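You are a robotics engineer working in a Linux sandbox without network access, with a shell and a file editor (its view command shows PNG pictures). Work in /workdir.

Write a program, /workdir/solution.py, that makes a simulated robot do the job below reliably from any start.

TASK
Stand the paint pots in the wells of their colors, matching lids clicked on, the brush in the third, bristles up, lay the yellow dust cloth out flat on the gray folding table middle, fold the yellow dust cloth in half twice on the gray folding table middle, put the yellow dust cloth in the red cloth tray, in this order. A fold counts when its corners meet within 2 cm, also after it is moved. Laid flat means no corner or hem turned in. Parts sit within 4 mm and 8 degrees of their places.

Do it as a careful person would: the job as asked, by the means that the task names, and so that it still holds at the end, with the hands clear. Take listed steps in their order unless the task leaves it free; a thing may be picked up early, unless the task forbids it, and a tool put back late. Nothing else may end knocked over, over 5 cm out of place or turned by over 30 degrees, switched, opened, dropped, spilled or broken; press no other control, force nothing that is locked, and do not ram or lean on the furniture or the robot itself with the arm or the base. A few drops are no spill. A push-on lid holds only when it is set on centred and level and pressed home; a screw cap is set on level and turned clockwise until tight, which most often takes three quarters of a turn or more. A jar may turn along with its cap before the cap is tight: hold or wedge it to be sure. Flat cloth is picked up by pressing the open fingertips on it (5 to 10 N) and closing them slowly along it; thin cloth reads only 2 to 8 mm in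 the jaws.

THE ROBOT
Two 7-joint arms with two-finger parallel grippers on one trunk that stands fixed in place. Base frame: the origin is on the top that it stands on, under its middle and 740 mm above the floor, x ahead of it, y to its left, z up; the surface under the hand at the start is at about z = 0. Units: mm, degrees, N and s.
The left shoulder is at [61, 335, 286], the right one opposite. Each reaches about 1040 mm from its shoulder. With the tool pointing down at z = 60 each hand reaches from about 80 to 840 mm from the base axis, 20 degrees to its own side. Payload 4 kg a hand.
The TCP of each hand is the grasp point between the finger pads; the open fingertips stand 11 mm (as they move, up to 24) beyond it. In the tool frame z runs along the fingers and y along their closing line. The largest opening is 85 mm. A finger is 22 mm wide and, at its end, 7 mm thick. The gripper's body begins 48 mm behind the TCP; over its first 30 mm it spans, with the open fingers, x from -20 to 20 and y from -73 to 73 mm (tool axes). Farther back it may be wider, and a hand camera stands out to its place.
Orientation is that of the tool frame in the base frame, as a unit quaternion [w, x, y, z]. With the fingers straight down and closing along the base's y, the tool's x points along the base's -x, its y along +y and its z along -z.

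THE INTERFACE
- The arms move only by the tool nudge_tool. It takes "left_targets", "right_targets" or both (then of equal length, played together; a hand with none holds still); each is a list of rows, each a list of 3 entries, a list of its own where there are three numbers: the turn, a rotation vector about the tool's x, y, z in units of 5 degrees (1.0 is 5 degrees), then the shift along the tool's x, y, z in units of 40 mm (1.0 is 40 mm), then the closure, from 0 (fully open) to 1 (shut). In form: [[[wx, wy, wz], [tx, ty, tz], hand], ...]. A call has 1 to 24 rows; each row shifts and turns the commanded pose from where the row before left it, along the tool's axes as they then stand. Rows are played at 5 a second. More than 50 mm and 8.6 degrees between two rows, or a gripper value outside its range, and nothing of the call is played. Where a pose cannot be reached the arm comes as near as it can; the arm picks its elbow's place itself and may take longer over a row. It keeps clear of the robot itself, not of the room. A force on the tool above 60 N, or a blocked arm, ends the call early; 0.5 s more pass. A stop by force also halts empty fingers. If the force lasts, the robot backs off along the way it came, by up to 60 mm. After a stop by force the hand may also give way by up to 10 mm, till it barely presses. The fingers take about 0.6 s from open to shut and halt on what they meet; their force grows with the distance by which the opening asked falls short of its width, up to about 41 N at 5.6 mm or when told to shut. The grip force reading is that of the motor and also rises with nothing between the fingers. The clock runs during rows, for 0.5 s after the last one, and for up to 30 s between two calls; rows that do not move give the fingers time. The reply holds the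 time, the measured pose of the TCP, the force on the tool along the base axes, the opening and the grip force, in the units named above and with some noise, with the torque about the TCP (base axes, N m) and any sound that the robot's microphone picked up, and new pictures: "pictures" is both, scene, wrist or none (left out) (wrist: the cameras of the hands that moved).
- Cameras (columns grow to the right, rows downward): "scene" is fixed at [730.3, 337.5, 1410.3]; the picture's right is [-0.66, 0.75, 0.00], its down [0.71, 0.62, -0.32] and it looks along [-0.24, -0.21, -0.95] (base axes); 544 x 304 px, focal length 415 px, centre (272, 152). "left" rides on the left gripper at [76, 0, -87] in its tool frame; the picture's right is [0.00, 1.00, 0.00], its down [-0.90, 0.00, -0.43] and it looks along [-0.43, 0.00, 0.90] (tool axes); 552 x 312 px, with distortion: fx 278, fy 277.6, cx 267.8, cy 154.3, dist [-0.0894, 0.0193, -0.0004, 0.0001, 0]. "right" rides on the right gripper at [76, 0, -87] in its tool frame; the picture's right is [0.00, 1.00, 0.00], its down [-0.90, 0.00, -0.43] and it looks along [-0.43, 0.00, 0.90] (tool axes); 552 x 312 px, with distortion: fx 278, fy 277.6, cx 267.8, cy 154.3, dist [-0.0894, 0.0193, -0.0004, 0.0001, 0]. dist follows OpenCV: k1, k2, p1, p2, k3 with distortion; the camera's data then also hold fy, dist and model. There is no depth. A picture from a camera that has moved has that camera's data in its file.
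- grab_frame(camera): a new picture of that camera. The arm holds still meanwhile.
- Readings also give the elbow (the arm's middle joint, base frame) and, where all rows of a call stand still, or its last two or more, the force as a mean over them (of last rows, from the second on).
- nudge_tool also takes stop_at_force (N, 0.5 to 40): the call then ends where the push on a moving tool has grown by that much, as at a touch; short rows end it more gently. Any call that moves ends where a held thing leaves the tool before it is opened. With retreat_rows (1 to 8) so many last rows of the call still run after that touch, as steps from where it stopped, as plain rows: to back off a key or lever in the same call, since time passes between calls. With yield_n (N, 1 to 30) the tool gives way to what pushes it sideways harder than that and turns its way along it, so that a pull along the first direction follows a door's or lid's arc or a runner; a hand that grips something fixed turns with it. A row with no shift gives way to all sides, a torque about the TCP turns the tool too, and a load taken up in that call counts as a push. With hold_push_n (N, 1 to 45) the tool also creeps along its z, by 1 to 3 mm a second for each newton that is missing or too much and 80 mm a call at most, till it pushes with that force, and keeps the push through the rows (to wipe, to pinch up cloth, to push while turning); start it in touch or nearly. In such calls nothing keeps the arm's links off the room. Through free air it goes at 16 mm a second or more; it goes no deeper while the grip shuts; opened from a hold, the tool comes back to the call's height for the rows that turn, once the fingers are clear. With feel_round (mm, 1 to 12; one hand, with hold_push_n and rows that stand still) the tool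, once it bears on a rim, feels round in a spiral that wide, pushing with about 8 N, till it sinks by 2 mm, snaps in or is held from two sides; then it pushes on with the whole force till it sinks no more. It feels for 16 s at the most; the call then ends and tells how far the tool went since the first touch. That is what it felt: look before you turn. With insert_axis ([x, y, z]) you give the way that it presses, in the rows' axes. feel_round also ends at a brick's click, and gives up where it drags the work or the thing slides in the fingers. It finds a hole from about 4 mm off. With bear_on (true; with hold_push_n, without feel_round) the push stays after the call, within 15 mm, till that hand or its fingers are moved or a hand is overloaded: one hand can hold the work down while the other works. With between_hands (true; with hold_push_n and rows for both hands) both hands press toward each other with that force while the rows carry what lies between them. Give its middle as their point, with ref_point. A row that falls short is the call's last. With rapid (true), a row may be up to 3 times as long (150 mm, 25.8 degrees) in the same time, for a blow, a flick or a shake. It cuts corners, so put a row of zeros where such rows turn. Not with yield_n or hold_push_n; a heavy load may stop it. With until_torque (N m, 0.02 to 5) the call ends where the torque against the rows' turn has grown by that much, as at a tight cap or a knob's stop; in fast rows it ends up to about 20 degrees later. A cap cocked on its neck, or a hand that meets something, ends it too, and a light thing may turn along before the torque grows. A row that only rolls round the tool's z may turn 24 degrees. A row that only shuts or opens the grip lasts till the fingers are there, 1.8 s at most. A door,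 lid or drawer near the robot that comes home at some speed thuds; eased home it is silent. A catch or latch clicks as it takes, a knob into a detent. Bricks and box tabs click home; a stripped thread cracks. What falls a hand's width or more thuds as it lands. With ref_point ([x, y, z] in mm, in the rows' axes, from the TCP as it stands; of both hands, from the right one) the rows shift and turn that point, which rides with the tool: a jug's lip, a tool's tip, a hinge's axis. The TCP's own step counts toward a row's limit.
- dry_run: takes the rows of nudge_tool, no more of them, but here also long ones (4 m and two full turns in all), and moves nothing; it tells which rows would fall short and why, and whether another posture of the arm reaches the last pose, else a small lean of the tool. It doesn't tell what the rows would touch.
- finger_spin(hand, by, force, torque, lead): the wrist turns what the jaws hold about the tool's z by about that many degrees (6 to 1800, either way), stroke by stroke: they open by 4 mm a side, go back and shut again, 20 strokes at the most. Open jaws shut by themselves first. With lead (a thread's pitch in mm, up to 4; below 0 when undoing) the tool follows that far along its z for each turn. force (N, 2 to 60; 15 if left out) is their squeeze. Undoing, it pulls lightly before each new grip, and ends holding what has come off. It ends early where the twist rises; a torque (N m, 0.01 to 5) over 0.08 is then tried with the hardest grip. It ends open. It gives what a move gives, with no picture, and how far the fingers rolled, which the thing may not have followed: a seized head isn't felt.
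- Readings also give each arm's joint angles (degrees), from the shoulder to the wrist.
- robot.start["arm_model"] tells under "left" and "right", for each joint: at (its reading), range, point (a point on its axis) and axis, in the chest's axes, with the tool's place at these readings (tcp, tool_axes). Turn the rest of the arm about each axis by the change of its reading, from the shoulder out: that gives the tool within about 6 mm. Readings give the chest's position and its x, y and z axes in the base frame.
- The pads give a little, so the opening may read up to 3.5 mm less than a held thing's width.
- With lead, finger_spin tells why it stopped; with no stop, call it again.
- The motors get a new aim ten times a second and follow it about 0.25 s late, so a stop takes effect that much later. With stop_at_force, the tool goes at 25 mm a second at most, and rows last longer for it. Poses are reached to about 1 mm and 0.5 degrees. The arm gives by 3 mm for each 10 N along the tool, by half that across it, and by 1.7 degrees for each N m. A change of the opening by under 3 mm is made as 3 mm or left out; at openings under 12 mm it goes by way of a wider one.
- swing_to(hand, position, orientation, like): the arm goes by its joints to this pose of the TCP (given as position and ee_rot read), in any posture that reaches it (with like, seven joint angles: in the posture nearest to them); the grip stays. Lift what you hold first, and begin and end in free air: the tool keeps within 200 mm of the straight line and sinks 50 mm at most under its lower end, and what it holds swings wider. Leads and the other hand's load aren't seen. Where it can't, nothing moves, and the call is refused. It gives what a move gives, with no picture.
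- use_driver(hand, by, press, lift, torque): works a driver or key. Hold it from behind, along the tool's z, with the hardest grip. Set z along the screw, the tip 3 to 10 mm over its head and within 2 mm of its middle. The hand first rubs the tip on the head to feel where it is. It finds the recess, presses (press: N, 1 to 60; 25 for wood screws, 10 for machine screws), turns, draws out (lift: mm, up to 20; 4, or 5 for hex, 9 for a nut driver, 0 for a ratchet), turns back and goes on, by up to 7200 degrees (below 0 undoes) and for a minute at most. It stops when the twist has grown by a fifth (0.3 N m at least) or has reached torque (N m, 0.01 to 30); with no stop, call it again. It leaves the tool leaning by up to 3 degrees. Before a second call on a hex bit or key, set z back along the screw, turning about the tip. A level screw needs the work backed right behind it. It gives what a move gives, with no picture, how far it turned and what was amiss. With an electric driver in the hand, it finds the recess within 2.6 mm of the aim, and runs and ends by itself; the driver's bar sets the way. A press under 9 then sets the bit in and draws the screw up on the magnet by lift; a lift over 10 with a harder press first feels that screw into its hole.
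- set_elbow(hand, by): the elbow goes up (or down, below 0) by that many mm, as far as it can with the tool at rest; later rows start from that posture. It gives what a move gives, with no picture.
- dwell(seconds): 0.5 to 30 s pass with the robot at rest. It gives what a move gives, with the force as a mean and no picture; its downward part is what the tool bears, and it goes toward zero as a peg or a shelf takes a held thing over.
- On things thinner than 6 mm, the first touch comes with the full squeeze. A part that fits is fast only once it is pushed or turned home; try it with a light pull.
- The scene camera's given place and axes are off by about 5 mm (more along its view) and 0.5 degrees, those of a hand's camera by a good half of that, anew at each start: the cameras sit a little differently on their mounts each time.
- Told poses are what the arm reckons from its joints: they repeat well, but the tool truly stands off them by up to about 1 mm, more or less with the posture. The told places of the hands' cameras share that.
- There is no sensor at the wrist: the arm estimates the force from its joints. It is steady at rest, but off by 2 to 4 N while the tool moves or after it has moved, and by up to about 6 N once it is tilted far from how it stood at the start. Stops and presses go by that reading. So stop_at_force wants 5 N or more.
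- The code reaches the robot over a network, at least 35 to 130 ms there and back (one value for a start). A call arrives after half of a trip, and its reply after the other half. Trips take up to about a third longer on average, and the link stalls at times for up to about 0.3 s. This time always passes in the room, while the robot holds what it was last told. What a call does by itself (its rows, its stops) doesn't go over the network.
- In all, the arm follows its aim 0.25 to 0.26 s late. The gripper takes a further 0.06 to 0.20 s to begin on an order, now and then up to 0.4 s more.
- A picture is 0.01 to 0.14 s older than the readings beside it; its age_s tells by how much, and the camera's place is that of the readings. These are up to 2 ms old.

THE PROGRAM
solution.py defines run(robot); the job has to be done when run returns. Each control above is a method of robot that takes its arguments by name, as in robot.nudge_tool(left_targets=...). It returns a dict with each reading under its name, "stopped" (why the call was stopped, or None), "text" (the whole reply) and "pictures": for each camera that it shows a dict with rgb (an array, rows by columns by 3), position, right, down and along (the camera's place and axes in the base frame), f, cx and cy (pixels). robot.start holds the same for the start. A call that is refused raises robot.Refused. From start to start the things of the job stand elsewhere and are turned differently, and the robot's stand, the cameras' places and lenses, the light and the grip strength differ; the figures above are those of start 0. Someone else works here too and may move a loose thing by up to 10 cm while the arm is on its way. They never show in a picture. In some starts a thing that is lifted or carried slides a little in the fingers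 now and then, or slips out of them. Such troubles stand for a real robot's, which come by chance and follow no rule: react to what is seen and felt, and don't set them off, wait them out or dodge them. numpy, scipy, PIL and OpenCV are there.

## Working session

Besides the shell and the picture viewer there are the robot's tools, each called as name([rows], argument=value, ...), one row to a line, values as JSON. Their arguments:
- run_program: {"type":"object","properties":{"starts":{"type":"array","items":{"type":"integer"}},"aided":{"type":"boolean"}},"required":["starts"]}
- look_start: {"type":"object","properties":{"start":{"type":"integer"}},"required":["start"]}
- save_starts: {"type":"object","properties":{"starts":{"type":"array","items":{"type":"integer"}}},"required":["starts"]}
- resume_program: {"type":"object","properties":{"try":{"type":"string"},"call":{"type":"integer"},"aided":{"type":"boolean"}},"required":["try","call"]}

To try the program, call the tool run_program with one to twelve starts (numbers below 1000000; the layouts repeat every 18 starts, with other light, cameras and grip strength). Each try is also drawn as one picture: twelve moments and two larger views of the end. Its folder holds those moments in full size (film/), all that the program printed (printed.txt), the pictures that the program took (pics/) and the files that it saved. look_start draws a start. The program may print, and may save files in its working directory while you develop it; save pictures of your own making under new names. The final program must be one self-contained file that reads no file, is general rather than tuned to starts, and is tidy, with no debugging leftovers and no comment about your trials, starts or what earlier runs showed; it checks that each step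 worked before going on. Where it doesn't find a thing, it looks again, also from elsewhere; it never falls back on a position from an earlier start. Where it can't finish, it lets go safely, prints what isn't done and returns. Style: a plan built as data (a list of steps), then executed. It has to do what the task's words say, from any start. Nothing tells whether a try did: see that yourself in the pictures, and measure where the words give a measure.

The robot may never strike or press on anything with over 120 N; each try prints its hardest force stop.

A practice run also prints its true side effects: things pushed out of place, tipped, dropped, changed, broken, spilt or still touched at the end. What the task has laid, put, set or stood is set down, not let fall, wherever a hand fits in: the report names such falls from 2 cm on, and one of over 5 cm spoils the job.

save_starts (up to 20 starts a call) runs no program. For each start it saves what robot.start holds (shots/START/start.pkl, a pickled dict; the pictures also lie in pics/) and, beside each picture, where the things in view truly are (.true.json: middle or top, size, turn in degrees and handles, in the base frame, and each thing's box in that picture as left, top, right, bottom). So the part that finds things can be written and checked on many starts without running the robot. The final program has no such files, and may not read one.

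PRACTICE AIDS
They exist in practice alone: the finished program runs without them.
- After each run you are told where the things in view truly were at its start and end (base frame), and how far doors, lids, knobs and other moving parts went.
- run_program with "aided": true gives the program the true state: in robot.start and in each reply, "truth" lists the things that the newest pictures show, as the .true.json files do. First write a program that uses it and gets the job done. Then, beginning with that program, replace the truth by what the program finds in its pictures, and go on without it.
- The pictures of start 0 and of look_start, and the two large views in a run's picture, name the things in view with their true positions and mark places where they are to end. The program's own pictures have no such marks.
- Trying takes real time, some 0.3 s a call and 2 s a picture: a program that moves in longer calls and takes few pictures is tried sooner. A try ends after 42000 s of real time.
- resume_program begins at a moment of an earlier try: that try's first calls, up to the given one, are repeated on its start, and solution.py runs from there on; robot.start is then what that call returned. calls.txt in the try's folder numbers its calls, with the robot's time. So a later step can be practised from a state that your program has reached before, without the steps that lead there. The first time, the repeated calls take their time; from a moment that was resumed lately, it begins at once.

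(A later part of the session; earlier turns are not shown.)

```bash
cd /workdir; cat src/g_cloth.py
```

```text
# ---------------------------------------------------------------- handling the cloth
# Most moves with the cloth are of one kind: pinch it, let it hang, glide it onto the table and let go.
# Held by two corners it spreads out. Held by the ends of its middle line it falls in half, corner on corner.

MIDDLE_SIZE = 400.0
ROBOT_BLOCKS = [block((0, 0), (0, 0), 50, 60), block((0, 0), (42, 0), 32, 110),
                block((61, 335), (61, 335), 54, 300), block((61, -335), (61, -335), 54, 300)]


@dataclasses.dataclass
class Grip:
    """A place to pinch: the fingers close along the heading, give or take the play in degrees."""
    xy: np.ndarray
    heading: float
    opening: float
    play: float = 0.0
    height: float = 2.0
    upright: float = 12.0       # the lean that costs one
    slant: float = None         # at a corner: from the heading to the line that halves the corner


@dataclasses.dataclass
class Hold:
    """How the cloth hangs from its grips, and how it is to lie behind them when it has landed."""
    grips: list
    span: float                 # between the hands
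    drop: float                 # from the fingertips down to the hem
    lead: float                 # of the cloth ahead of the hands
    width: float
    body: float = None          # held by an edge or a corner: the heading from there into the cloth
    lean: tuple = (0.0,)        # of the fingers, in the last keys
    strict: float = 12.0        # the miss of that lean that costs one
    rear: tuple = (0.0, 0.0)    # toward the side that had better trail, as long as the cost of its leading
    clockwise: float = 0.0      # the cost of each degree that the cloth is turned that way, which tends to skew it
    bias: float = 0.0           # of the pinches, toward the side that will trail
    stray: float = 25.0         # the cost of landing wholly outside the table's middle
    nearest: float = 0.0        # the least x that is sought for the middle of the landed cloth
    then: object = None         # from a flight to the holds that may come next, the likeliest first
    after: object = None        # from a flight to the further cost of how it leaves the cloth
    EXACT = 0                   # in so many last keys the lean has to be the wished one

    @property
    def length(self):
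        return self.drop + self.lead

    @property
    def glide(self):
        """Rows of distance ahead and height of the fingertips that lay the cloth out behind them, hem first."""
        drop = self.drop
        return np.array([(0, drop + 18), (70, drop - 22), (drop / 2 + 58, drop / 2), (drop + 14, 32), (drop + 36, 18)])


class Lay(Hold):
    """A hold by an edge. Its glide ends straight down, so that the held hem lands ahead, and with a stroke onward."""
    OVER, SLANT, PULL, LEAN, EXACT = 28.0, -4.0, 2.8, 28.0, 2

    @property
    def length(self):
        return self.drop + self.lead + 20

    @property
    def glide(self):
        drop, end = self.drop, self.drop + 32
        return np.vstack([super().glide[:3], (drop + 10, self.OVER + 16), (end, self.OVER),
                          (end + self.SLANT, 10), (end + self.SLANT, 5), (end + 35, 5)])


@dataclasses.dataclass
class Flight:
    """A planned move: each hand's grip and its keys from the pinch on, and how the cloth lands."""
    cost: float
    hold: Hold
    grips: dict
    keys: dict
    course: float
    ahead: np.ndarray           # at the pinch: toward the side of the cloth that will lead
    shape: np.ndarray           # the landed cloth's corners, the two by the hands first

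    def part(self, first, last=None):
        return [keys[first:last] for keys in self.keys.values()]


@dataclasses.dataclass
class Arch:
    """How one hand, which holds a hem by its faces, carries it over to the far end of the cloth."""
    far: np.ndarray             # where the held spot of the hem is to come to lie
    course: float               # from there along the cloth
    length: float
    depth: float                # of the cloth between the fingers
    ANGLES = np.radians([0, 25, 57, 90, 115, 137, 155, 168, 180])
    LEANS = np.array([-70, -53, -24, 8, 29, 40, 46, 48, 48.0])
    TOP, HEIGHT, END = 3, 1.07, 14.0

    def keys(self, short=0.0):
        """The hand's poses, if the hem is to stop so far short of the end."""
        radius, onward = (self.length - short) / 2 - self.depth, heading(self.course)
        places = (self.length + short) / 2 + radius * np.cos(self.ANGLES)
        heights = 4 + (self.END - 4) * self.ANGLES / np.pi + self.HEIGHT * radius * np.sin(self.ANGLES)
        return by_tips([pose(self.far + onward * place, height, self.course - 90, onward * lean, 0.0)
                        for place, height, lean in zip(places, heights, self.LEANS)])


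class ClothHandler:
    """Plans and makes single moves with the cloth."""
    STRETCH, TILT = 6.0, 0.7

    def __init__(self, scene):
        self.scene, self.body = scene, scene.body

    # ------------------------------------------------------------ planning

    @staticmethod
    def pinch_ways(hand, grip):
        """The ways down onto a grip, with their costs."""
        ways, costs = [], []
        for turn in (0.0, -grip.play, grip.play)[:3 if grip.play else 1]:
            for yaw in hand.yaws(grip.xy, grip.heading + 90 + turn):
                for lean in (0, -4, 4, -10, 10, -20, 20):
                    low = tip_pose(grip.xy + heading(yaw) * lean * 0.4, grip.height + abs(lean) * 0.17, yaw,
                                   heading(yaw) * lean, grip.opening)
                    ways.append([moved(low, dz=SAFE_HEIGHT), moved(low, dz=40), low])
                    costs.append((turn / 15) ** 2 + (lean / grip.upright) ** 2)
        return np.array(ways), np.array(costs)

    def pinches(self, grips, keep=3):
        """The cheapest ways to take the grips, no two alike in their wrists' turns: (cost, {hand: (grip, pose)})."""
        body, found = self.body, []
        for hands in itertools.permutations(body.hands):
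            options = [self.pinch_ways(hand, grip) for hand, grip in zip(hands, grips)]
            options += [(np.array([[body.rest_pose(hands[1])] * 3]), 0.0)] * (2 - len(grips))
            trials = [Rehearsal(hand, ways, body.blocks(), steps=1) for hand, (ways, _) in zip(hands, options)]
            costs = [trial.cost + extra for trial, (_, extra) in zip(trials, options)]
            picks = np.array(list(itertools.product(*[np.argsort(cost)[:10] for cost in costs])))
            gaps = gap_between(trials[0].balls[picks[:, 0]], COARSE_RADII, trials[1].balls[picks[:, 1]], COARSE_RADII)
            total = sum(cost[pick] for cost, pick in zip(costs, picks.T)) + 2 * tightest(gaps, 10, 45)
            seen = []
            for i in np.argsort(total):
                lows = np.array([trial.ways[pick, -1] for trial, pick in zip(trials, picks[i])])
                if total[i] < FORBIDDEN and all(abs(lows[:, 3] - other).max() > 90 for other in seen):
                    seen.append(lows[:, 3])
                    found.append((float(total[i]), dict(zip(hands, zip(grips, lows)))))
        return sorted(found, key=lambda option: option[0])[:keep]

    def ease(self, grips):
        """The cost of taking these grips."""
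        return min([FORBIDDEN] + [cost for cost, _ in self.pinches(grips, 1)])

    def outside(self, corners):
        """The share of a rectangle that lies outside the table's middle."""
        u, v = (share.reshape(-1, 1) for share in np.meshgrid(*[np.linspace(0.03, 0.97, 12)] * 2))
        points = corners[..., :1, :] + u * (corners[..., 1:2, :] - corners[..., :1, :]) \
            + v * (corners[..., 3:, :] - corners[..., :1, :])
        return np.clip((abs(points - self.scene.middle).max(-1) - MIDDLE_SIZE / 2) / 24 + 0.5, 0, 1).mean(-1)

    def room(self, points):
        """How far these places on the table are from the robot and from all that stands there."""
        tray = self.scene.tray
        beside = (abs(spun(points - tray.xy, -tray.yaw)) - (tray.LENGTH / 2, tray.WIDTH / 2)).max(-1)
        return np.minimum(plan_gap(points, np.array(ROBOT_BLOCKS + self.body.things())).min(-1), beside)

    def landings(self, hold):
        """Places to land the cloth on: rows of cost, the hands' last x and y, and their course; and the cloth's corners."""
        shifts = np.array([(x, y) for x in range(-40, 161, 20) for y in range(-120, 121, 30)], float)
        centres = np.maximum(self.scene.middle, (hold.nearest, -math.inf)) + shifts
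        along, aside = np.linspace(20 - hold.glide[-1, 0], hold.lead + 6, 21), np.linspace(-0.5, 0.5, 17) * hold.width
        swept = np.array([*itertools.product(along, aside[::8]), *itertools.product(along[::10], aside)])
        rows, corners = [], []
        for course in range(-180, 180, 15):
            ends = centres + heading(course) * (hold.length / 2 - hold.lead)
            shapes = centres[:, None] + rectangle((0, 0), course, hold.length, hold.width)
            cost = hold.stray * self.outside(shapes) + (shifts ** 2).sum(1) / 130 ** 2 \
                + 2 * squeeze(self.room(ends[:, None] + spun(swept, course)).min(1), 4, 25)
            best = np.argsort(cost)[[0, 1, 2, 4, 7, 11, 17, 25]]
            rows.append(np.c_[cost[best], ends[best], np.full(len(best), course)]), corners.append(shapes[best])
        rows, corners = np.vstack(rows), np.vstack(corners)
        return rows[rows[:, 0] < FORBIDDEN], corners[rows[:, 0] < FORBIDDEN]

    @staticmethod
    def ways(hold, taken, ends, courses):
        """For each landing, each hand's keys from the pinch to the end of the glide, and how far the cloth turns."""
        glide, places = hold.glide, np.array([grip.xy for grip, _ in taken.values()])
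        centre = places.mean(0)
        line = bearing(places[0] - places[-1]) if len(places) == 2 else hold.body + 90
        if hold.body is None:
            turns = wrap(courses - line - 90, 180)
        else:
            ahead = line + 90 + 180 * (abs(wrap(line + 90 - hold.body)) < 90)
            turns = wrap(courses - ahead)
        onward = np.array([heading(course) for course in courses])
        shares = np.r_[0, 0, 0, 0.33, 0.67, [1] * (1 + len(glide))]
        spans = np.r_[0, min(hold.span, apart(places[0], places[-1])), [hold.span] * (len(shares) - 2)]
        ways = {}
        for (hand, (grip, low)), side in zip(taken.items(), (1, -1) if len(places) == 2 else (0,)):
            half = np.array([[heading(line + turn * share) * side for share in shares] for turn in turns])
            keys = np.zeros(half.shape[:2] + (7,))
            keys[:, :, :2] = centre + (ends - onward * glide[-1, 0] - centre)[:, None] * shares[:, None] + half * spans[:, None] / 2
            keys[:, 6:, :2] += onward[:, None] * glide[:, :1]
            keys[:, 0, :2] = grip.xy
            keys[:, :, 2] = np.r_[max(min(110.0, hold.drop / 2), tip_of(low)[2]), [hold.drop + 45] * 5, glide[:, 1]]
            twist = 0.0
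            if grip.slant is not None:
                twist = wrap(bearing(-heading(line) * side - heading(ahead)) - grip.heading - grip.slant)
            keys[:, :, 3] = low[3] + turns[:, None] * shares + twist * np.r_[0, 0.5, 0.5, [1] * (3 + len(glide))]
            ways[hand] = keys
        wishes = onward[:, None] * np.r_[[0] * (len(shares) - len(hold.lean)), hold.lean][:, None]
        leans = easy_leans({hand: keys[:, :, :3].reshape(-1, 3) for hand, keys in ways.items()}, wishes.reshape(-1, 2))
        for hand, (grip, low) in taken.items():
            keys = ways[hand]
            misses, last = leans[hand].reshape(wishes.shape) - wishes, len(shares) - hold.EXACT
            misses[:, last:] *= np.maximum(0, 1 - 6 / (np.linalg.norm(misses[:, last:], axis=2, keepdims=True) + 1e-9))
            keys[:, :, 4:6] = wishes + misses
            keys[:, 0, 4:6] = (keys[:, 0, 4:6] + low[4:6]) / 2
            ways[hand] = np.concatenate([np.tile(low, (len(turns), 1, 1)), by_tips(keys)], 1)
            ways[hand][:, :2, :2] -= hold.bias * np.array([[heading(angle)] for angle in courses - turns])
        return ways, turns

    def flights(self, hold, pinches=None):
        """The flights that can be made with a hold, the easiest first."""
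        pinches = pinches or self.pinches(hold.grips)
        rows, shapes = self.landings(hold) if pinches else ((), ())
        flights = []
        for cost, taken in pinches if len(rows) else ():
            ways, turns = self.ways(hold, taken, rows[:, 1:3], rows[:, 3])
            ahead = np.array([heading(angle) for angle in rows[:, 3] - turns])
            total = cost + rows[:, 0] + (turns / 120) ** 2 + np.maximum(0, ahead @ hold.rear) - hold.clockwise * np.minimum(0, turns)
            easy, onward = np.ones(len(rows), bool), np.array([heading(course) for course in rows[:, 3]])
            for hand, keys in ways.items():
                leans = (keys[:, -len(hold.lean):, 4:6] * onward[:, None]).sum(2)
                total += (((leans - hold.lean) / hold.strict) ** 2).mean(1)
                if hold.EXACT:
                    total += 1.5 * np.maximum(leans[:, -1], 0) + np.linalg.norm(keys[:, -1, 4:6], axis=1) / 3
                azimuth = np.degrees(np.arctan2(*(keys[:, :, 1::-1] - hand.model.shoulder[1::-1]).transpose(2, 0, 1)))
                easy &= abs(keys[:, :, 3] - azimuth).max(1) < 185
            ranks = ((rows[:, 3] == rows[:, 3:]) & (total < total[:, None])).sum(1)
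            picks = np.flatnonzero(easy)[np.argsort((total + 0.8 * ranks)[easy])[:52]]
            strains = self.body.rate({hand: keys[picks] for hand, keys in ways.items()}) if len(picks) else ()
            flights += [(Flight(total[i] + strain, hold, {hand: grip for hand, (grip, _) in taken.items()},
                                {hand: keys[i] for hand, keys in ways.items()}, rows[i, 3], ahead[i], shapes[i]), strain)
                        for i, strain in zip(picks, strains)]
        flights.sort(key=lambda pair: pair[0].cost)
        for flight, strain in flights[:3] if flights and flights[0][0].cost >= FORBIDDEN else ():
            eased, flight.keys = self.body.polish(flight.keys, np.r_[[0.02] * (len(hold.glide) + 5), 0.1, 0.3])
            flight.cost += eased - strain
        return sorted((flight for flight, _ in flights if flight.cost < FORBIDDEN), key=lambda flight: flight.cost)

    def plan(self, hold):
        """The best flight for a hold, with a view to the move that is to follow it; or None."""
        tried = []
        for flight in self.flights(hold):
            if flight.cost >= min([FORBIDDEN] + [other.cost - 0.3 for other in tried]) or len(tried) == 16:
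                break
            if all(abs(flight.shape - other.shape).max() > 45 for other in tried):
                flight.cost += hold.after(flight) if hold.after else 0
                if hold.then:
                    flight.cost += min(FORBIDDEN / 2, max(self.ease(following.grips) for following in hold.then(flight)))
                tried.append(flight)
        tried.sort(key=lambda flight: flight.cost)
        best = None
        for flight in tried[:5]:
            if best and best.cost < flight.cost + 1.5:
                break
            if hold.then and flight.cost < FORBIDDEN / 2:
                following = self.flights(hold.then(flight)[0])
                flight.cost += min(following[0].cost, FORBIDDEN / 4) * 0.7 if following else FORBIDDEN / 2
            best = flight if not best or flight.cost < best.cost else best
        return best

    # ------------------------------------------------------------ moving

    def press(self, lows, force):
        """Sets the fingertips on the cloth at these poses; a hand with none keeps out of the way."""
        body = self.body
        body.travel({hand: moved(lows[hand], dz=SAFE_HEIGHT) if hand in lows else body.rest_pose(hand) for hand in body.hands})
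        body.play_out(Path(*lows).to(*[moved(low, dz=14) for low in lows.values()]))
        for hand in lows:
            hand.aim = moved(hand.pose, opening=hand.aim[6])
        body.play_out(Path(*lows).to(*[moved(low, dz=1) for low in lows.values()], rows=2))
        self.bear_down(list(lows), force)

    def bear_down(self, hands, force):
        self.body.play(Path(*hands).to(*[hand.braced(force) for hand in hands], rows=3).wait(1), hold_push_n=force)

    def slide_jaws(self, hands, openings, force, stroke=(0.0, 0.0)):
        """Opens or closes the fingers step by step while their tips stay pressed on the cloth.

        The tips reach out as they close, and the hand makes room for that a row late, so that the push never drops."""
        path, step = Path(*hands), np.array(stroke) / len(openings)
        rises = 0.6 * np.diff(tip_reach(np.r_[hands[0].aim[6], openings]))
        for opening, rise in zip(openings, rises if rises.sum() < 0 else np.r_[0.3, rises]):
            path.to(*[moved(p, step, rise, opening) for p in path.ends()])
        self.body.play(path.wait(2) if step.any() else path, hold_push_n=force)

    def rise_to(self, hands, height, speed):
        self.body.play_out(Path(*hands).to(*[moved(hand.aim, dz=height - tip_of(hand.aim)[2]) for hand in hands], speed=speed))

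    def pinch(self, flight, force):
        """Pinches the cloth up and lifts it a little; gives the thickness in each of the hold's grips."""
        hands, opening = list(flight.keys), flight.hold.grips[0].opening
        self.press({hand: keys[0] for hand, keys in flight.keys.items()}, force)
        self.slide_jaws(hands, [*np.linspace(opening, 14, max(2, round(opening / 16)))[1:], 0.0], force)
        self.rise_to(hands, 26, 60)
        return np.array([hand.opening for hand in hands])

    def put_back(self, flight, opening):
        """Undoes a pinch: the fingers draw the cloth flat again as they open."""
        hands = list(flight.keys)
        self.rise_to(hands, 4, 60)
        self.bear_down(hands, 7)
        self.slide_jaws(hands, np.linspace(14, opening, round(opening / 14)), 7)
        self.rise_to(hands, 35, 90)

    def hang(self, flight):
        """Lifts the pinched cloth and draws the hands apart, a hem till it is taut. The rest of the flight keeps that span."""
        hands, wide = list(flight.keys), [keys[3] for keys in flight.keys.values()]
        by_hem = isinstance(flight.hold, Lay)
        slack = max(-8.0 * by_hem, flight.hold.span - apart(flight.hold.grips[0].xy, flight.hold.grips[-1].xy))
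        line = unit((tip_of(wide[0]) - tip_of(wide[-1]))[:2])

        def widened(by):
            return [moved(p, side * line * by / 2) for p, side in zip(wide, (1, -1))]

        def tension():
            return float((hands[-1].force - hands[0].force)[:2] @ line / 2)

        self.body.play_out(Path(*hands).through(flight.part(1, 2), 130).through(flight.part(2, 3), 190).wait(1))
        if len(hands) < 2:
            return
        gain, idle = -min(slack, 16) * by_hem, None
        if slack + gain > 8 and self.body.play(Path(*hands).to(*widened(gain), speed=14), stop_at_force=12):
            gain = apart(*[tip_of(hand.pose) for hand in hands]) - flight.hold.span - 8
        for gain in np.arange(gain, min(gain + 37, 25), 4) if by_hem else ():
            self.body.play_out(Path(*hands).to(*widened(gain)).wait(3))
            idle = np.clip(tension(), 0, 4) if idle is None else idle
            if tension() - idle > Lay.PULL:
                break
        self.change_span(flight, gain)

    def change_span(self, flight, gain):
        """Fits the rest of a flight to the span that the cloth has allowed. With a much shorter one it is planned anew."""
        first, second = flight.part(3)
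        lines = (first - second)[:, :2] / np.linalg.norm((first - second)[:, :2], axis=1, keepdims=True)
        first[:, :2] += lines * gain / 2
        second[:, :2] -= lines * gain / 2
        if gain < -14:
            taken = {hand: (flight.grips[hand], keys[0]) for hand, keys in flight.keys.items()}
            others = self.flights(dataclasses.replace(flight.hold, span=flight.hold.span + gain), [(0.0, taken)])
            if not others:
                raise Trouble("the cloth is held too short to be laid out")
            flight.keys, flight.course, flight.shape = others[0].keys, others[0].course, others[0].shape

    def glide(self, flight):
        """Lets the pinched cloth hang, and lays it out behind the hands."""
        hands = list(flight.keys)
        self.hang(flight)
        self.body.raise_elbows(hands, 15)
        self.body.play_out(Path(*hands).through(flight.part(3, 8), 190).wait(4))
        self.body.raise_elbows(hands, 12)
        path = Path(*hands).through(flight.part(8, 10), 150)
        if any(hand.joints[1] < 0 for hand in hands):   # the upper arm passes the upright, where its elbow may stray
            self.body.play_out(path)
            self.body.raise_elbows(hands, 22)
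            path = Path(*hands)
        self.body.play_out(path.through(flight.part(10, 12), 90))

    def let_go(self, flight):
        """Lets go of a crease and draws the fingers off it."""
        path = Path(*flight.keys).grip(36, 2).wait(1)
        self.body.play_out(path.to(*[moved(p, heading(flight.course) * 40, 30) for p in path.ends()], speed=80).up(70))

    def set_down(self, flight):
        """Lands the held hem. The fingers open, pressed on it, as they stroke onward, and so draw the pinches flat.

        Where the arms have no room for that, the hem is just let go."""
        body, hands, onward = self.body, list(flight.keys), heading(flight.course)
        path, stroke = Path(*hands), onward * np.diff(flight.hold.glide[-2:, 0])
        landed = [moved(keys[-2], dz=np.linalg.norm(keys[-2, 4:6]) * 0.17) for keys in flight.keys.values()]
        path.through(flight.part(-3, -2), 60).to(*landed, speed=60)
        if body.make_room({hand: np.vstack([rows, moved(rows[-1], stroke)]) for hand, rows in path.rows.items()}):
            body.play_out(path.wait(1))
            if body.make_room({hand: np.array([hand.aim, moved(hand.aim, stroke)]) for hand in hands}):
                self.bear_down(hands, 9)
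                self.slide_jaws(hands, np.linspace(12, 44, 5), 9, stroke)
                body.play_out(Path(*hands).up(30, speed=90).up(70))
                return
        body.play_out(Path(*hands).grip(44, 3).up(100))

    def stretch(self, spots, moves):
        """Presses both hands on the cloth and draws it taut between them; tells whether they could reach."""
        line = bearing(spots[1] - spots[0])
        found = [option for turn in (0, 90) for option in self.pinches([Grip(xy, line + turn, 0.0, upright=20) for xy in spots], 1)]
        for cost, taken in sorted(found, key=lambda option: option[0]):
            ways = {hand: np.array([[low, moved(low, move)]]) for (hand, (_, low)), move in zip(taken.items(), moves)}
            if max(cost, self.body.rate(ways)[0]) < FORBIDDEN / 4:
                self.press({hand: way[0, 0] for hand, way in ways.items()}, self.STRETCH)
                path = Path(*ways).to(*[moved(hand.aim, move) for hand, move in zip(ways, moves)], speed=40)
                self.body.play(path.wait(2), hold_push_n=self.STRETCH)
                self.body.play_out(Path(*ways).up(12, speed=30).up(100))
                return True
        return False

    def stroke(self, corner, outward, length):
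        """Strokes a corner flat from so far inside it. One finger holds the cloth down while the other one opens."""
        opening = min(length + 22, 80.0)
        shift = outward * (opening - 10) / 2
        for _, taken in self.pinches([Grip(corner - outward * (length + 12) + shift, bearing(outward), opening, 15)], 1):
            for hand, (_, low) in taken.items():
                self.press({hand: by_tips(np.r_[tip_of(low) - (*shift, 0), low[3], low[4:6] + outward * self.TILT, 10])}, 8)
                self.slide_jaws([hand], np.linspace(10, opening, 9)[1:], 8, shift)
                self.body.play_out(Path(hand).up(30, speed=90).up(70))
                return True
        return False

    def pat(self, spots, outward):
        """Presses the cloth flat with the shut fingertips, spot after spot."""
        body, options = self.body, []
        for hand in body.hands:
            ways, costs = [], []
            for yaw, lean, aside in itertools.product(hand.yaws(spots[0], bearing(outward) + 90), (0, -10, 10, -20, 20), (0, -5, 5)):
                lows = [tip_pose(spot, 2 + abs(aside) * 0.19, yaw, outward * lean + across(outward) * aside)
                        for spot in (spots[0], spots[-1])]
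                ways.append([moved(lows[0], dz=SAFE_HEIGHT), *lows, moved(lows[1], dz=SAFE_HEIGHT)])
                costs.append((lean / 14) ** 2 + (aside / 4) ** 2 + abs(yaw - hand.aim[3]) / 180)
            costs = body.rate({hand: np.array(ways)}) + costs
            options.append((costs.min() + (hand is body.right), hand, ways[np.argmin(costs)]))
        cost, hand, way = min(options, key=lambda option: option[0])
        if cost >= FORBIDDEN:
            for part in np.array_split(spots, 2) if len(spots) > 2 else ():
                self.pat(part, outward)
            return
        body.travel({other: way[0] if other is hand else body.rest_pose(other) for other in body.hands})
        path = Path(hand)
        for low in np.linspace(way[1], way[2], len(spots)):
            body.play_out(path.to(moved(low, dz=26)).to(moved(low, dz=3), speed=60))
            body.play(Path(hand).wait(5), hold_push_n=14)
            path = Path(hand).to(moved(low, dz=26))
        body.play_out(path.up(100))

    def drag(self, corners, goal):
        """Slides a folded cloth, with the open fingertips pressed on its middle, till its corners lie at the goal."""
        hand, start, end = self.body.left, corners.mean(0), goal.mean(0)
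        diagonal = bearing(corners[3] - corners[1])
        shares, ways, costs = np.linspace(0, 1, 7), [], []
        least, rim = wrap(bearing(goal[3] - goal[1]) - diagonal), subdivided(corners[None, [0, 1, 2, 3, 0]], 3)[0] - start
        for bow, late, yaw, lean, whole in itertools.product((0, 0.12, -0.1, -0.2), (0.0, 0.35), hand.yaws(start, diagonal, 45),
                                                             (0, -8, 8, -16, 16), (least, least - 360 * np.sign(least))[:1 + (abs(least) > 90)]):
            places = start + np.outer(shares, end - start) + np.outer(np.sin(np.pi * shares ** 0.7), across(end - start) * bow)
            turns = whole * np.clip((shares - late) / 0.6, 0, 1)
            room = self.room(np.array([place + spun(rim, turn) for place, turn in zip(places, turns)]))
            ways.append([pose(place, 7 + abs(lean) * 0.17, yaw + turn, heading(yaw + turn) * lean, 80) for place, turn in zip(places, turns)])
            costs.append(abs(bow) * 8 + abs(lean) / 4 + late + abs(whole) / 90 + abs(wrap(yaw - diagonal - 90, 180)) / 20
                         + 3 * np.minimum(squeeze(room[1:].min(), 0, 30), 20))
        ways = by_tips(ways)
        costs = self.body.rate({hand: ways}) + costs
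        if costs.min() >= FORBIDDEN:
            raise Trouble("no way to slide the cloth")
        way = ways[np.argmin(costs)]
        self.press({hand: way[0]}, 9)
        self.body.play(Path(hand).through([way[1:] + np.eye(7)[2] * (hand.aim[2] - way[0, 2])], 90).wait(1), hold_push_n=9)
        self.body.play_out(Path(hand).up(30, speed=80).up(70))

    def take_edge(self, key, outward, least):
        """Takes the part of the cloth that stands out over the table's edge by its faces; it must be at least so thick."""
        body, hand = self.body, self.body.left
        above, beside, wide = self.edge_approach(key, outward)
        body.travel({hand: above})
        body.play_out(Path(hand).to(beside).to(wide, speed=70).wait(1))
        body.play_out(Path(hand).grip(14, 4).grip(0).wait(2))
        if hand.opening < least:
            body.play_out(Path(hand).grip(70, 3).to(beside, speed=70).to(above))
            raise Trouble("the fingers did not take all the layers")

    @staticmethod
    def edge_approach(key, outward):
        return [moved(key, outward * 25, 135, 70), moved(key, outward * 50, 0, 70), moved(key, opening=70)]

    def tow(self, keys):
        """Presses the leaning fingers down on what lies under them and slides it along through these poses."""
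        body, hand = self.body, self.body.left
        body.play(Path(hand).up(-10, speed=12), stop_at_force=6)
        sunk = np.eye(7)[2] * (hand.aim[2] - 2 - keys[0, 2])
        body.play_out(Path(hand).through([keys + sunk], 90).wait(1))

    def slip_out(self, back=(0.0, 0.0, 0.0)):
        """Lets go of an edge that is held by its faces: the upper finger opens, and the lower one is drawn out."""
        body, hand = self.body, self.body.left
        axes, loose = axes_of(hand.aim), moved(hand.aim, opening=32)
        loose[:3] += axes[:, 1] * np.sign(axes[2, 1]) * 14
        body.play_out(Path(hand).to(loose, rows=3).wait(2))
        body.play_out(Path(hand).to(loose - np.r_[unit(axes[:, 2] + back) * 45, np.zeros(4)], speed=70).up(90))
```

```bash
cd /workdir; cat src/i_main.py; cat src/dev.py src/dev2.py src/x15.py; cat ev3.sh ev4.sh; cat build.sh
```

```text
# ---------------------------------------------------------------- the job

PATIENCE = 3300.0               # s after which a step that has failed is not tried again


@dataclasses.dataclass
class Step:
    """A step of the job. Where it fails, the job goes back to the step that is named; with none, it ends there."""
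    words: str
    action: object
    back_to: str = None


def make_plan(scene):
    parts, cloth = PartHandler(scene), ClothWork(scene)
    flat = "lay the cloth out flat"
    return [Step("find the things", scene.survey, "find the things"),
            *[Step(words, functools.partial(parts.fit_in, name)) for words, name in (
                ("stand the cream pot in its well", "cream pot"), ("stand the green pot in its well", "green pot"),
                ("click the cream lid on", "cream lid"), ("click the green lid on", "green lid"),
                ("stand the brush in the third well", "brush"))],
            Step(flat, cloth.lay_flat, flat),
            Step("fold the cloth in half", cloth.fold_once, flat),
            Step("press the crease", cloth.press_crease, flat),
            Step("fold the cloth in half again", cloth.fold_again, flat),
            Step("put the cloth in the tray", cloth.stow, flat)]


def clear_away(body):
    """Lowers whatever the hands still hold, lets go and takes them up out of the way."""
    holding = [hand for hand in body.hands if hand.aim[6] < 5 and hand.opening > 0.8]
    with contextlib.suppress(Trouble, body.robot.Refused):
        if holding:
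            height = min(tip_of(hand.aim)[2] for hand in holding)
            body.play(Path(*holding).up(min(-1, 20 - height), speed=25), stop_at_force=8)
    for hand in body.hands:
        with contextlib.suppress(Trouble, body.robot.Refused):
            if hand.aim[6] < 40 or tip_of(hand.aim)[2] < SAFE_HEIGHT:
                body.play(Path(hand).grip(max(44, hand.aim[6]), 3).up(max(1, SAFE_HEIGHT - tip_of(hand.aim)[2])))


def execute(plan, body, repeats=40):
    """Goes through the plan; gives the steps that are not done."""
    index = 0
    while index < len(plan):
        step = plan[index]
        try:
            step.action()
            index += 1
        except (Trouble, body.robot.Refused) as trouble:
            print(f"{step.words}: {trouble}")
            clear_away(body)
            if not step.back_to or not repeats or body.reply["clock"] > PATIENCE:
                break
            index, repeats = [other.words for other in plan].index(step.back_to), repeats - 1
    return plan[index:]


def run(robot):
    body = Body(robot)
    undone = execute(make_plan(Scene(body)), body)
    clear_away(body)
    print("not done: " + "; ".join(step.words for step in undone) if undone else "all done")

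# ---------------------------------------------------------------- DEV
import pickle, time, os, sys, traceback
np.set_printoptions(precision=1, suppress=True, linewidth=200)
_play, _swing = Body.play, Body.swing
START = int(os.getcwd().split('start')[-1].split('_')[0]) if 'start' in os.getcwd().split('/')[-1] else -1
def log(*a):
    with open('log.txt', 'a') as f: _print(*a, file=f)
_print = print
def print(*a):
    log('PRINT', *a); _print(*a)
def _state(self, h, want):
    log('    ', h.side[0], ' '.join(f'{v:.1f}' for v in h.pose), '| err', ' '.join(f'{v:.1f}' for v in (h.pose - want)[:4]), '| F', ' '.join(f'{v:.1f}' for v in h.force), '| T', ' '.join(f'{v:.2f}' for v in np.array(self.reply[h.side + '_ft_torque']) @ axes_of(h.pose)), '| q', *np.degrees(h.joints).round().astype(int))
def _text(self):
    extra = [l for l in self.reply['text'].split('\n') if not l.startswith(('left', 'right', 'chest', 'clock', 'stopped', 'stops so'))]
    if extra: log('     TEXT', extra)
def _who(n=2):
    f, names = sys._getframe(n), []
    while f and len(names) < 3: names.append(f.f_code.co_name); f = f.f_back
    return '<'.join(names)
def _logged(self, path, **o):
    t = time.time(); want = dict(zip(path.hands, path.ends()))
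    r = _play(self, path, **o)
    log(f"[{self.reply['clock']:.1f}] {_who()} rows {len(path.rows[path.hands[0]])-1} real {time.time()-t:.0f} {o or ''} {(r or '')[:110]}")
    for h in path.hands: _state(self, h, want[h])
    _text(self)
    return r
def _swung(self, hand, goal):
    t = time.time(); r = _swing(self, hand, goal)
    log(f"[{self.reply['clock']:.1f}] SWING real {time.time()-t:.0f} {r or ''}"); _state(self, hand, goal); _text(self)
    return r
_arrived = Body.arrived
def _elbowed(self, goals):
    q = {h: h.joints.copy() for h in goals}; t = self.reply['clock']; r = _arrived(self, goals)
    if t != self.reply['clock'] or not r: log(f"[{self.reply['clock']:.1f}] ELBOW", '' if r else 'ASTRAY', *[f'{h.side} {np.degrees(q[h]).round()} -> {np.degrees(h.joints).round()}' for h in goals])
    return r
Body.play, Body.swing, Body.arrived = _logged, _swung, _elbowed
SHOTS = []
class Spy:
    """keeps every picture with the truth beside it"""
    def __init__(self, robot): self.r = robot; self.scene = None; self.tag = ''
    def __getattr__(self, n): return getattr(self.r, n)
    def grab_frame(self, camera):
        r = self.r.grab_frame(camera=camera); T = {t['name']: t for t in r.get('truth', [])}; sc = self.scene
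        sh = dict(n=len(SHOTS), tag=self.tag or _who(3), camera=camera, pic=r['pictures'][camera], truth=T, opening={h.side: h.opening for h in sc.body.hands}, poses={h.side: h.pose.copy() for h in sc.body.hands},
                  mount=sc.mount.copy(), gray=sc.gray, pose=sc.hand.pose.copy(), clock=sc.body.reply['clock'])
        SHOTS.append(dict(truth=T, tag=sh['tag'])); self.tag = ''
        with open('shots.pk', 'ab') as f: pickle.dump(sh, f)
        c = T.get('yellow dust cloth')
        log('SHOT', sh['n'], sh['tag'], *(('CLOTH', np.array(c['own_corners']).astype(int).tolist(), 'open', c['lies_open'], 'top', c['top_z']) if c else ()))
        return r
def spied(robot):
    spy = Spy(robot); init = Scene.__init__
    def __init__(self, body): init(self, body); spy.scene = self
    Scene.__init__ = __init__
    return spy
def last(name):
    return next((s['truth'][name] for s in SHOTS[::-1] if name in s['truth']), None)
class Cap(BaseException): pass
_run, _take = run, Body.take
def _capped(self, reply):
    r = _take(self, reply)
    if reply['clock'] > CAP: raise Cap()
    return r
Body.take = _capped
LAY = {}
def cloth_line(tag):
    c = SHOTS[-1]['truth'].get('yellow dust cloth')
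    if not c: return f'{tag} no truth'
    C = np.array(c['own_corners']); d = lambda i, j: int(round(np.linalg.norm(C[i] - C[j])))
    D = {f'{i}{j}': d(i, j) for i, j in ((0, 3), (1, 2), (0, 1), (2, 3), (0, 2), (1, 3))}
    if max(D.values()) < 90:
        ds = f'SPREAD {max(D.values())}'
        if len(LAY.get('order', ())) == 4:
            R = C[LAY['order']]; C = R; ds += f" T{LAY['top']}"
            if 'frame' in LAY: X = ((R[:, :2] - R[1, :2]) @ LAY['frame']).round().astype(int); ds += f' OB,IT,OT-IB {X[[0, 2, 3]].tolist()}'.replace(', ', ',')
    else: ds = ' '.join(f'{k}:{v}' for k, v in D.items() if (v < 70 or min(D.values()) >= 70) and (c['lies_open'] < .8 or k not in ('02', '13')))
    if 'corner' in LAY and len(LAY.get('order', ())) == 4:
        R = np.array(c['own_corners'])[LAY['order']]
        ds = (f'SPREAD {max(D.values())} ' * (max(D.values()) < 90) + 'OB,IB,IT,OT ' + str(np.c_[(R[:, :2] - LAY['corner']) @ LAY['frame'], R[:, 2]].round().astype(int).tolist())).replace(', ', ',')
    return f"{tag} n{len(SHOTS) - 1} open {c['lies_open']} top {c['top_z']:.0f} z {str(C[:, 2].astype(int).tolist()).replace(' ', '')} {ds}"
def watch(cls, name, shoot=None, show=None, before=None):
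    f = getattr(cls, name)
    def g(self, *a, **k):
        if before: before(self, *a)
        r = f(self, *a, **k)
        cams = shoot(self, *a) if shoot else ()
        for cam in cams:
            self.body.robot.tag = name; self.body.robot.grab_frame(camera=cam)
        log('EV', round(self.body.reply['clock']), name, show(self, r, *a) if show else '', cloth_line('|') if cams or name == 'see' else '')
        return r
    setattr(cls, name, g)
def _sheet(self, s, *a):
    size = CLOTH if s.area > 60000 or a[0] > 400 else HALF if s.area > 34000 else QUARTER; l = s.flaws(size).round().astype(int); q = s.quad(); L = side_lengths(q).round().astype(int).tolist()
    return f"{'' if s.whole else 'PART '}{L} w{s.flaws(size)[2]:.1f} c{s.flaws(size)[3]:.1f}".replace(', ', ',')
def _at(grips):
    c = last('yellow dust cloth'); C = np.array(c['own_corners'])[:, :2] if c else np.zeros((4, 2))
    return ' '.join(f'{np.argmin(d)}@{d.min():.0f}' for g in grips for d in [np.linalg.norm(C - g.xy, axis=1)])
def _before(self, fl, force, *more):
    h = fl.hold; c = last('yellow dust cloth'); LAY['at'] = _at(h.grips) if isinstance(h, Lay) else ''
    if not isinstance(h, Lay) and c:
        C = np.array(c['own_corners'])[:, :2]; k = fl.part(0)[0]; u = heading(fl.course - (k[6, 3] - k[0, 3])); back = [i for i in range(4) if (C[i] - C.mean(0)) @ u < 0]
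        if force < 12: LAY['top'] = back
_both = lambda s, fl, *a: [h.side for h in fl.keys]
_open = lambda s, r, fl, *a: str([h.opening for h in fl.keys])
watch(ClothWork, 'see', show=_sheet)
watch(ClothHandler, 'pinch', lambda s, fl, f: _both(s, fl) if isinstance(fl.hold, Lay) else (), before=_before, show=lambda s, r, fl, f: f'{"" if isinstance(fl.hold, Lay) else "F1 "}{r} {"".join(h.side[0] for h in fl.keys)} o{fl.hold.grips[0].opening:.0f} {LAY["at"]} span {fl.hold.span:.0f} cost {fl.cost:.0f} at {fl.shape.mean(0).round().astype(int)} c{fl.course:.0f}')
watch(ClothWork, 'wings', show=lambda s, r, fl: str(r.round().tolist()).replace('.0', '').replace(' ', '') + cloth_line(' |'))
watch(ClothHandler, 'glide', lambda s, fl: _both(s, fl)[:1], show=_open)
watch(ClothHandler, 'put_back')
watch(ClothHandler, 'change_span', show=lambda s, r, fl, g: f'taut {fl.hold.span + g:.0f} gain {g:.0f}')
watch(ClothHandler, 'stretch', show=lambda s, r, sp, mv: f'{r} {_at([Grip(x, 0, 0) for x in sp])} by {np.linalg.norm(mv, axis=1).round().astype(int)}')
watch(ClothHandler, 'stroke', show=lambda s, r, xy, o, n: f'{r} {_at([Grip(xy, 0, 0)])} len {n:.0f}')
watch(ClothWork, 'turn_over', show=lambda s, r, *a: r is not None)
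_left = lambda *a: ['left']
_held = lambda s, *a: s.body.left.opening
watch(ClothHandler, 'take_edge', _left, _held)
watch(ClothHandler, 'tow', _left, _held)
watch(ClothWork, 'reopen_fold', _left, _held)
watch(ClothWork, 'close_fold', _left, _held)
def _planned(self, arch, quarter):
    c = last('yellow dust cloth'); half = self.corners
    if c and len(LAY.get('top', ())) == 2:
        C = np.array(c['own_corners'])[:, :2]; held = np.argsort(np.linalg.norm(C - half[0], axis=1))[:2]
        LAY['order'] = [i for t, h in ((0, 0), (1, 0), (1, 1), (0, 1)) for i in range(4) if (i in LAY['top']) == t and (i in held) == h]
    LAY['side'] = np.sign(across(heading(arch.course)) @ (half[0] - half[1]))
def _framed(self, r, arch, quarter):
    u = heading(r[1].course); LAY['frame'] = np.c_[-u, across(u) * LAY['side']]; LAY['corner'] = r[2][3]
    return f"c{arch.course:.0f}->{r[1].course:.0f} depth {arch.depth:.0f} len {arch.length:.0f} open side {'cam' if LAY['side'] < 0 else 'far'}"
watch(ClothWork, 'way_back', before=_planned, show=_framed)
watch(ClothHandler, 'drag', before=lambda *a: (LAY.pop('frame', 0), LAY.pop('corner', 0)))
_out = Body.play_out
def _outed(self, path):
    r = _out(self, path); who = _who(2)
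    if who.startswith('stow') and tip_of(path.ends()[0])[2] < 60:
        for h in path.hands: self.robot.tag = 'in ' + who.split('<')[0]; self.robot.grab_frame(camera=h.side)
        log('EV', who.split('<')[0], [h.opening for h in path.hands], 'LEFT' if r else '', cloth_line('|'))
    elif r: log('EV left the tool', who)
    return r
Body.play_out = _outed
_execute = execute
def execute(plan, body):
    undone = _execute(plan, body)
    while not undone:
        log('EV', round(body.reply['clock']), 'ALL DONE', cloth_line('|')); _print('ALL DONE at', body.reply['clock'])
        if body.reply['clock'] > CAP - 200: break
        undone = _execute(plan[6:], body)
    return undone
def run(robot):
    vary(LIST.index(START) if START in LIST else 0)
    try: _run(spied(robot))
    except Cap: log('EV CAP'); _print('CAP')
    except Exception: log('CRASH', traceback.format_exc()); _print('CRASH')
LIST = [163, 164, 172, 228, 181, 182, 168, 186, 177, 169, 165, 162]
CAP = 640
def vary(V):
    ClothWork.SHARE = (0.5, 0.38, 0.46, 0.3, 0.38, 0.5)[V] if V < 6 else 0.42
    ClothWork.BACK = 1.5 * (V % 2)
    ClothHandler.TILT = (0.7, 0.0)[V % 2]
    if V in (1, 4):
        plain = ClothHandler.tow
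        def tow(self, keys):
            body, hand = self.body, self.body.left
            down = (axes_of(hand.aim).T @ (0, 0, -1.0)).tolist()
            try:
                body.play(Path(hand).wait(6), hold_push_n=10, insert_axis=down)
            except body.robot.Refused as r:
                log('EV refused', r); return plain(self, keys)
            body.play(Path(hand).through([keys + np.eye(7)[2] * (hand.aim[2] - keys[0, 2])], 90).wait(1), hold_push_n=10, insert_axis=down)
        ClothHandler.tow = tow; watch(ClothHandler, 'tow', _left, _held)
    close, folded = ClothWork.close_fold, ClothWork.lies_folded
    def close_fold(self, arch):
        close(self, arch)
        if V >= 6: return
        base, leans = arch.far.copy(), Arch.LEANS.copy()
        trials = [(0.82, 48, 0), (1.2, 48, 0), (1.07, 36, 0), (1.07, 48, 8)]
        for height, lean, over in trials[V % 4:] + trials[:V % 4] + [(1.07, 48, 0)]:
            self.reopen_fold(arch); c = last('yellow dust cloth')
            if c and 'corner' in LAY and len(LAY.get('order', ())) == 4:
                off = np.array(c['own_corners'])[LAY['order'][:2], :2].mean(0) - LAY['corner']
                if np.linalg.norm(off) < 60: arch.far = base + off - heading(arch.course) * over
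            Arch.HEIGHT, Arch.LEANS = height, np.minimum(leans, lean); log('EV try', height, lean, over)
            close(self, arch)
            Arch.HEIGHT, Arch.LEANS = 1.07, leans
    def lies_folded(self, corners, *limits):
        ok = folded(self, corners, *limits)
        if not self.floor:
            log('EV lies_folded', ok)
            if V in (0, 3, 4):
                a, b = self.corners[:2]; line, outward = unit(b - a), unit(a + b - self.corners[2] - self.corners[3])
                self.handler.pat(np.linspace(a + line * 13, b - line * 13, 6) - outward * 8, outward)
                folded(self, self.corners, *limits)
            return ok or V < 6
        return ok
    ClothWork.close_fold, ClothWork.lies_folded = close_fold, lies_folded
#!/bin/bash
run=$1; shift
for s in "$@"; do echo "== $s L$((s%18))"; grep -E "^(EV|PRINT|CRASH)" runs/${run}_start$s/log.txt | sed 's/^EV //' | grep -vE "^[0-9]+ (glide|pat|drag) |^stow" | awk '/ pinch /{sub(/ \|.*/,"")} /change_span/{printf "   %s %s", $4, $6; getline; } {print}' | sed -E 's/ open [0-9.]+ top/ t/; s/ cost / $/; s/ span / s/; s/ z \[[-0-9,]*\]//; s/ 0[123]:[0-9]{3}//g; s/ [12][23]:[0-9]{3}//g; s/ +\|/|/; s/ +$//' | cut -c1-150; done
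#!/bin/bash
# second-fold part of the log
run=$1; shift
for s in "$@"; do echo "== $s L$((s%18))"; grep -E "^(EV|PRINT|CRASH)" runs/${run}_start$s/log.txt | sed 's/^EV //' | awk '/way_back/{p=1} p' | grep -vE "^[0-9]+ (glide|pat|drag) " | awk '{print} /PRINT|ALL DONE/{exit}' | sed -E 's/ open [0-9.]+ top/ t/; s/ z \[[-0-9,]*\]//; s/OB,IB,IT,OT //; s/ +\|/|/; s/ +$//' | awk '/reopen_fold/{next} /^try/{printf "%s: ", $0; next} {print}' | cut -c1-150; done
#!/bin/bash
# usage: build.sh [extra files...]
cd /workdir; cat src/[a-z]_*.py "$@" > solution.py; python3 -c "import ast;ast.parse(open('solution.py').read())"
```

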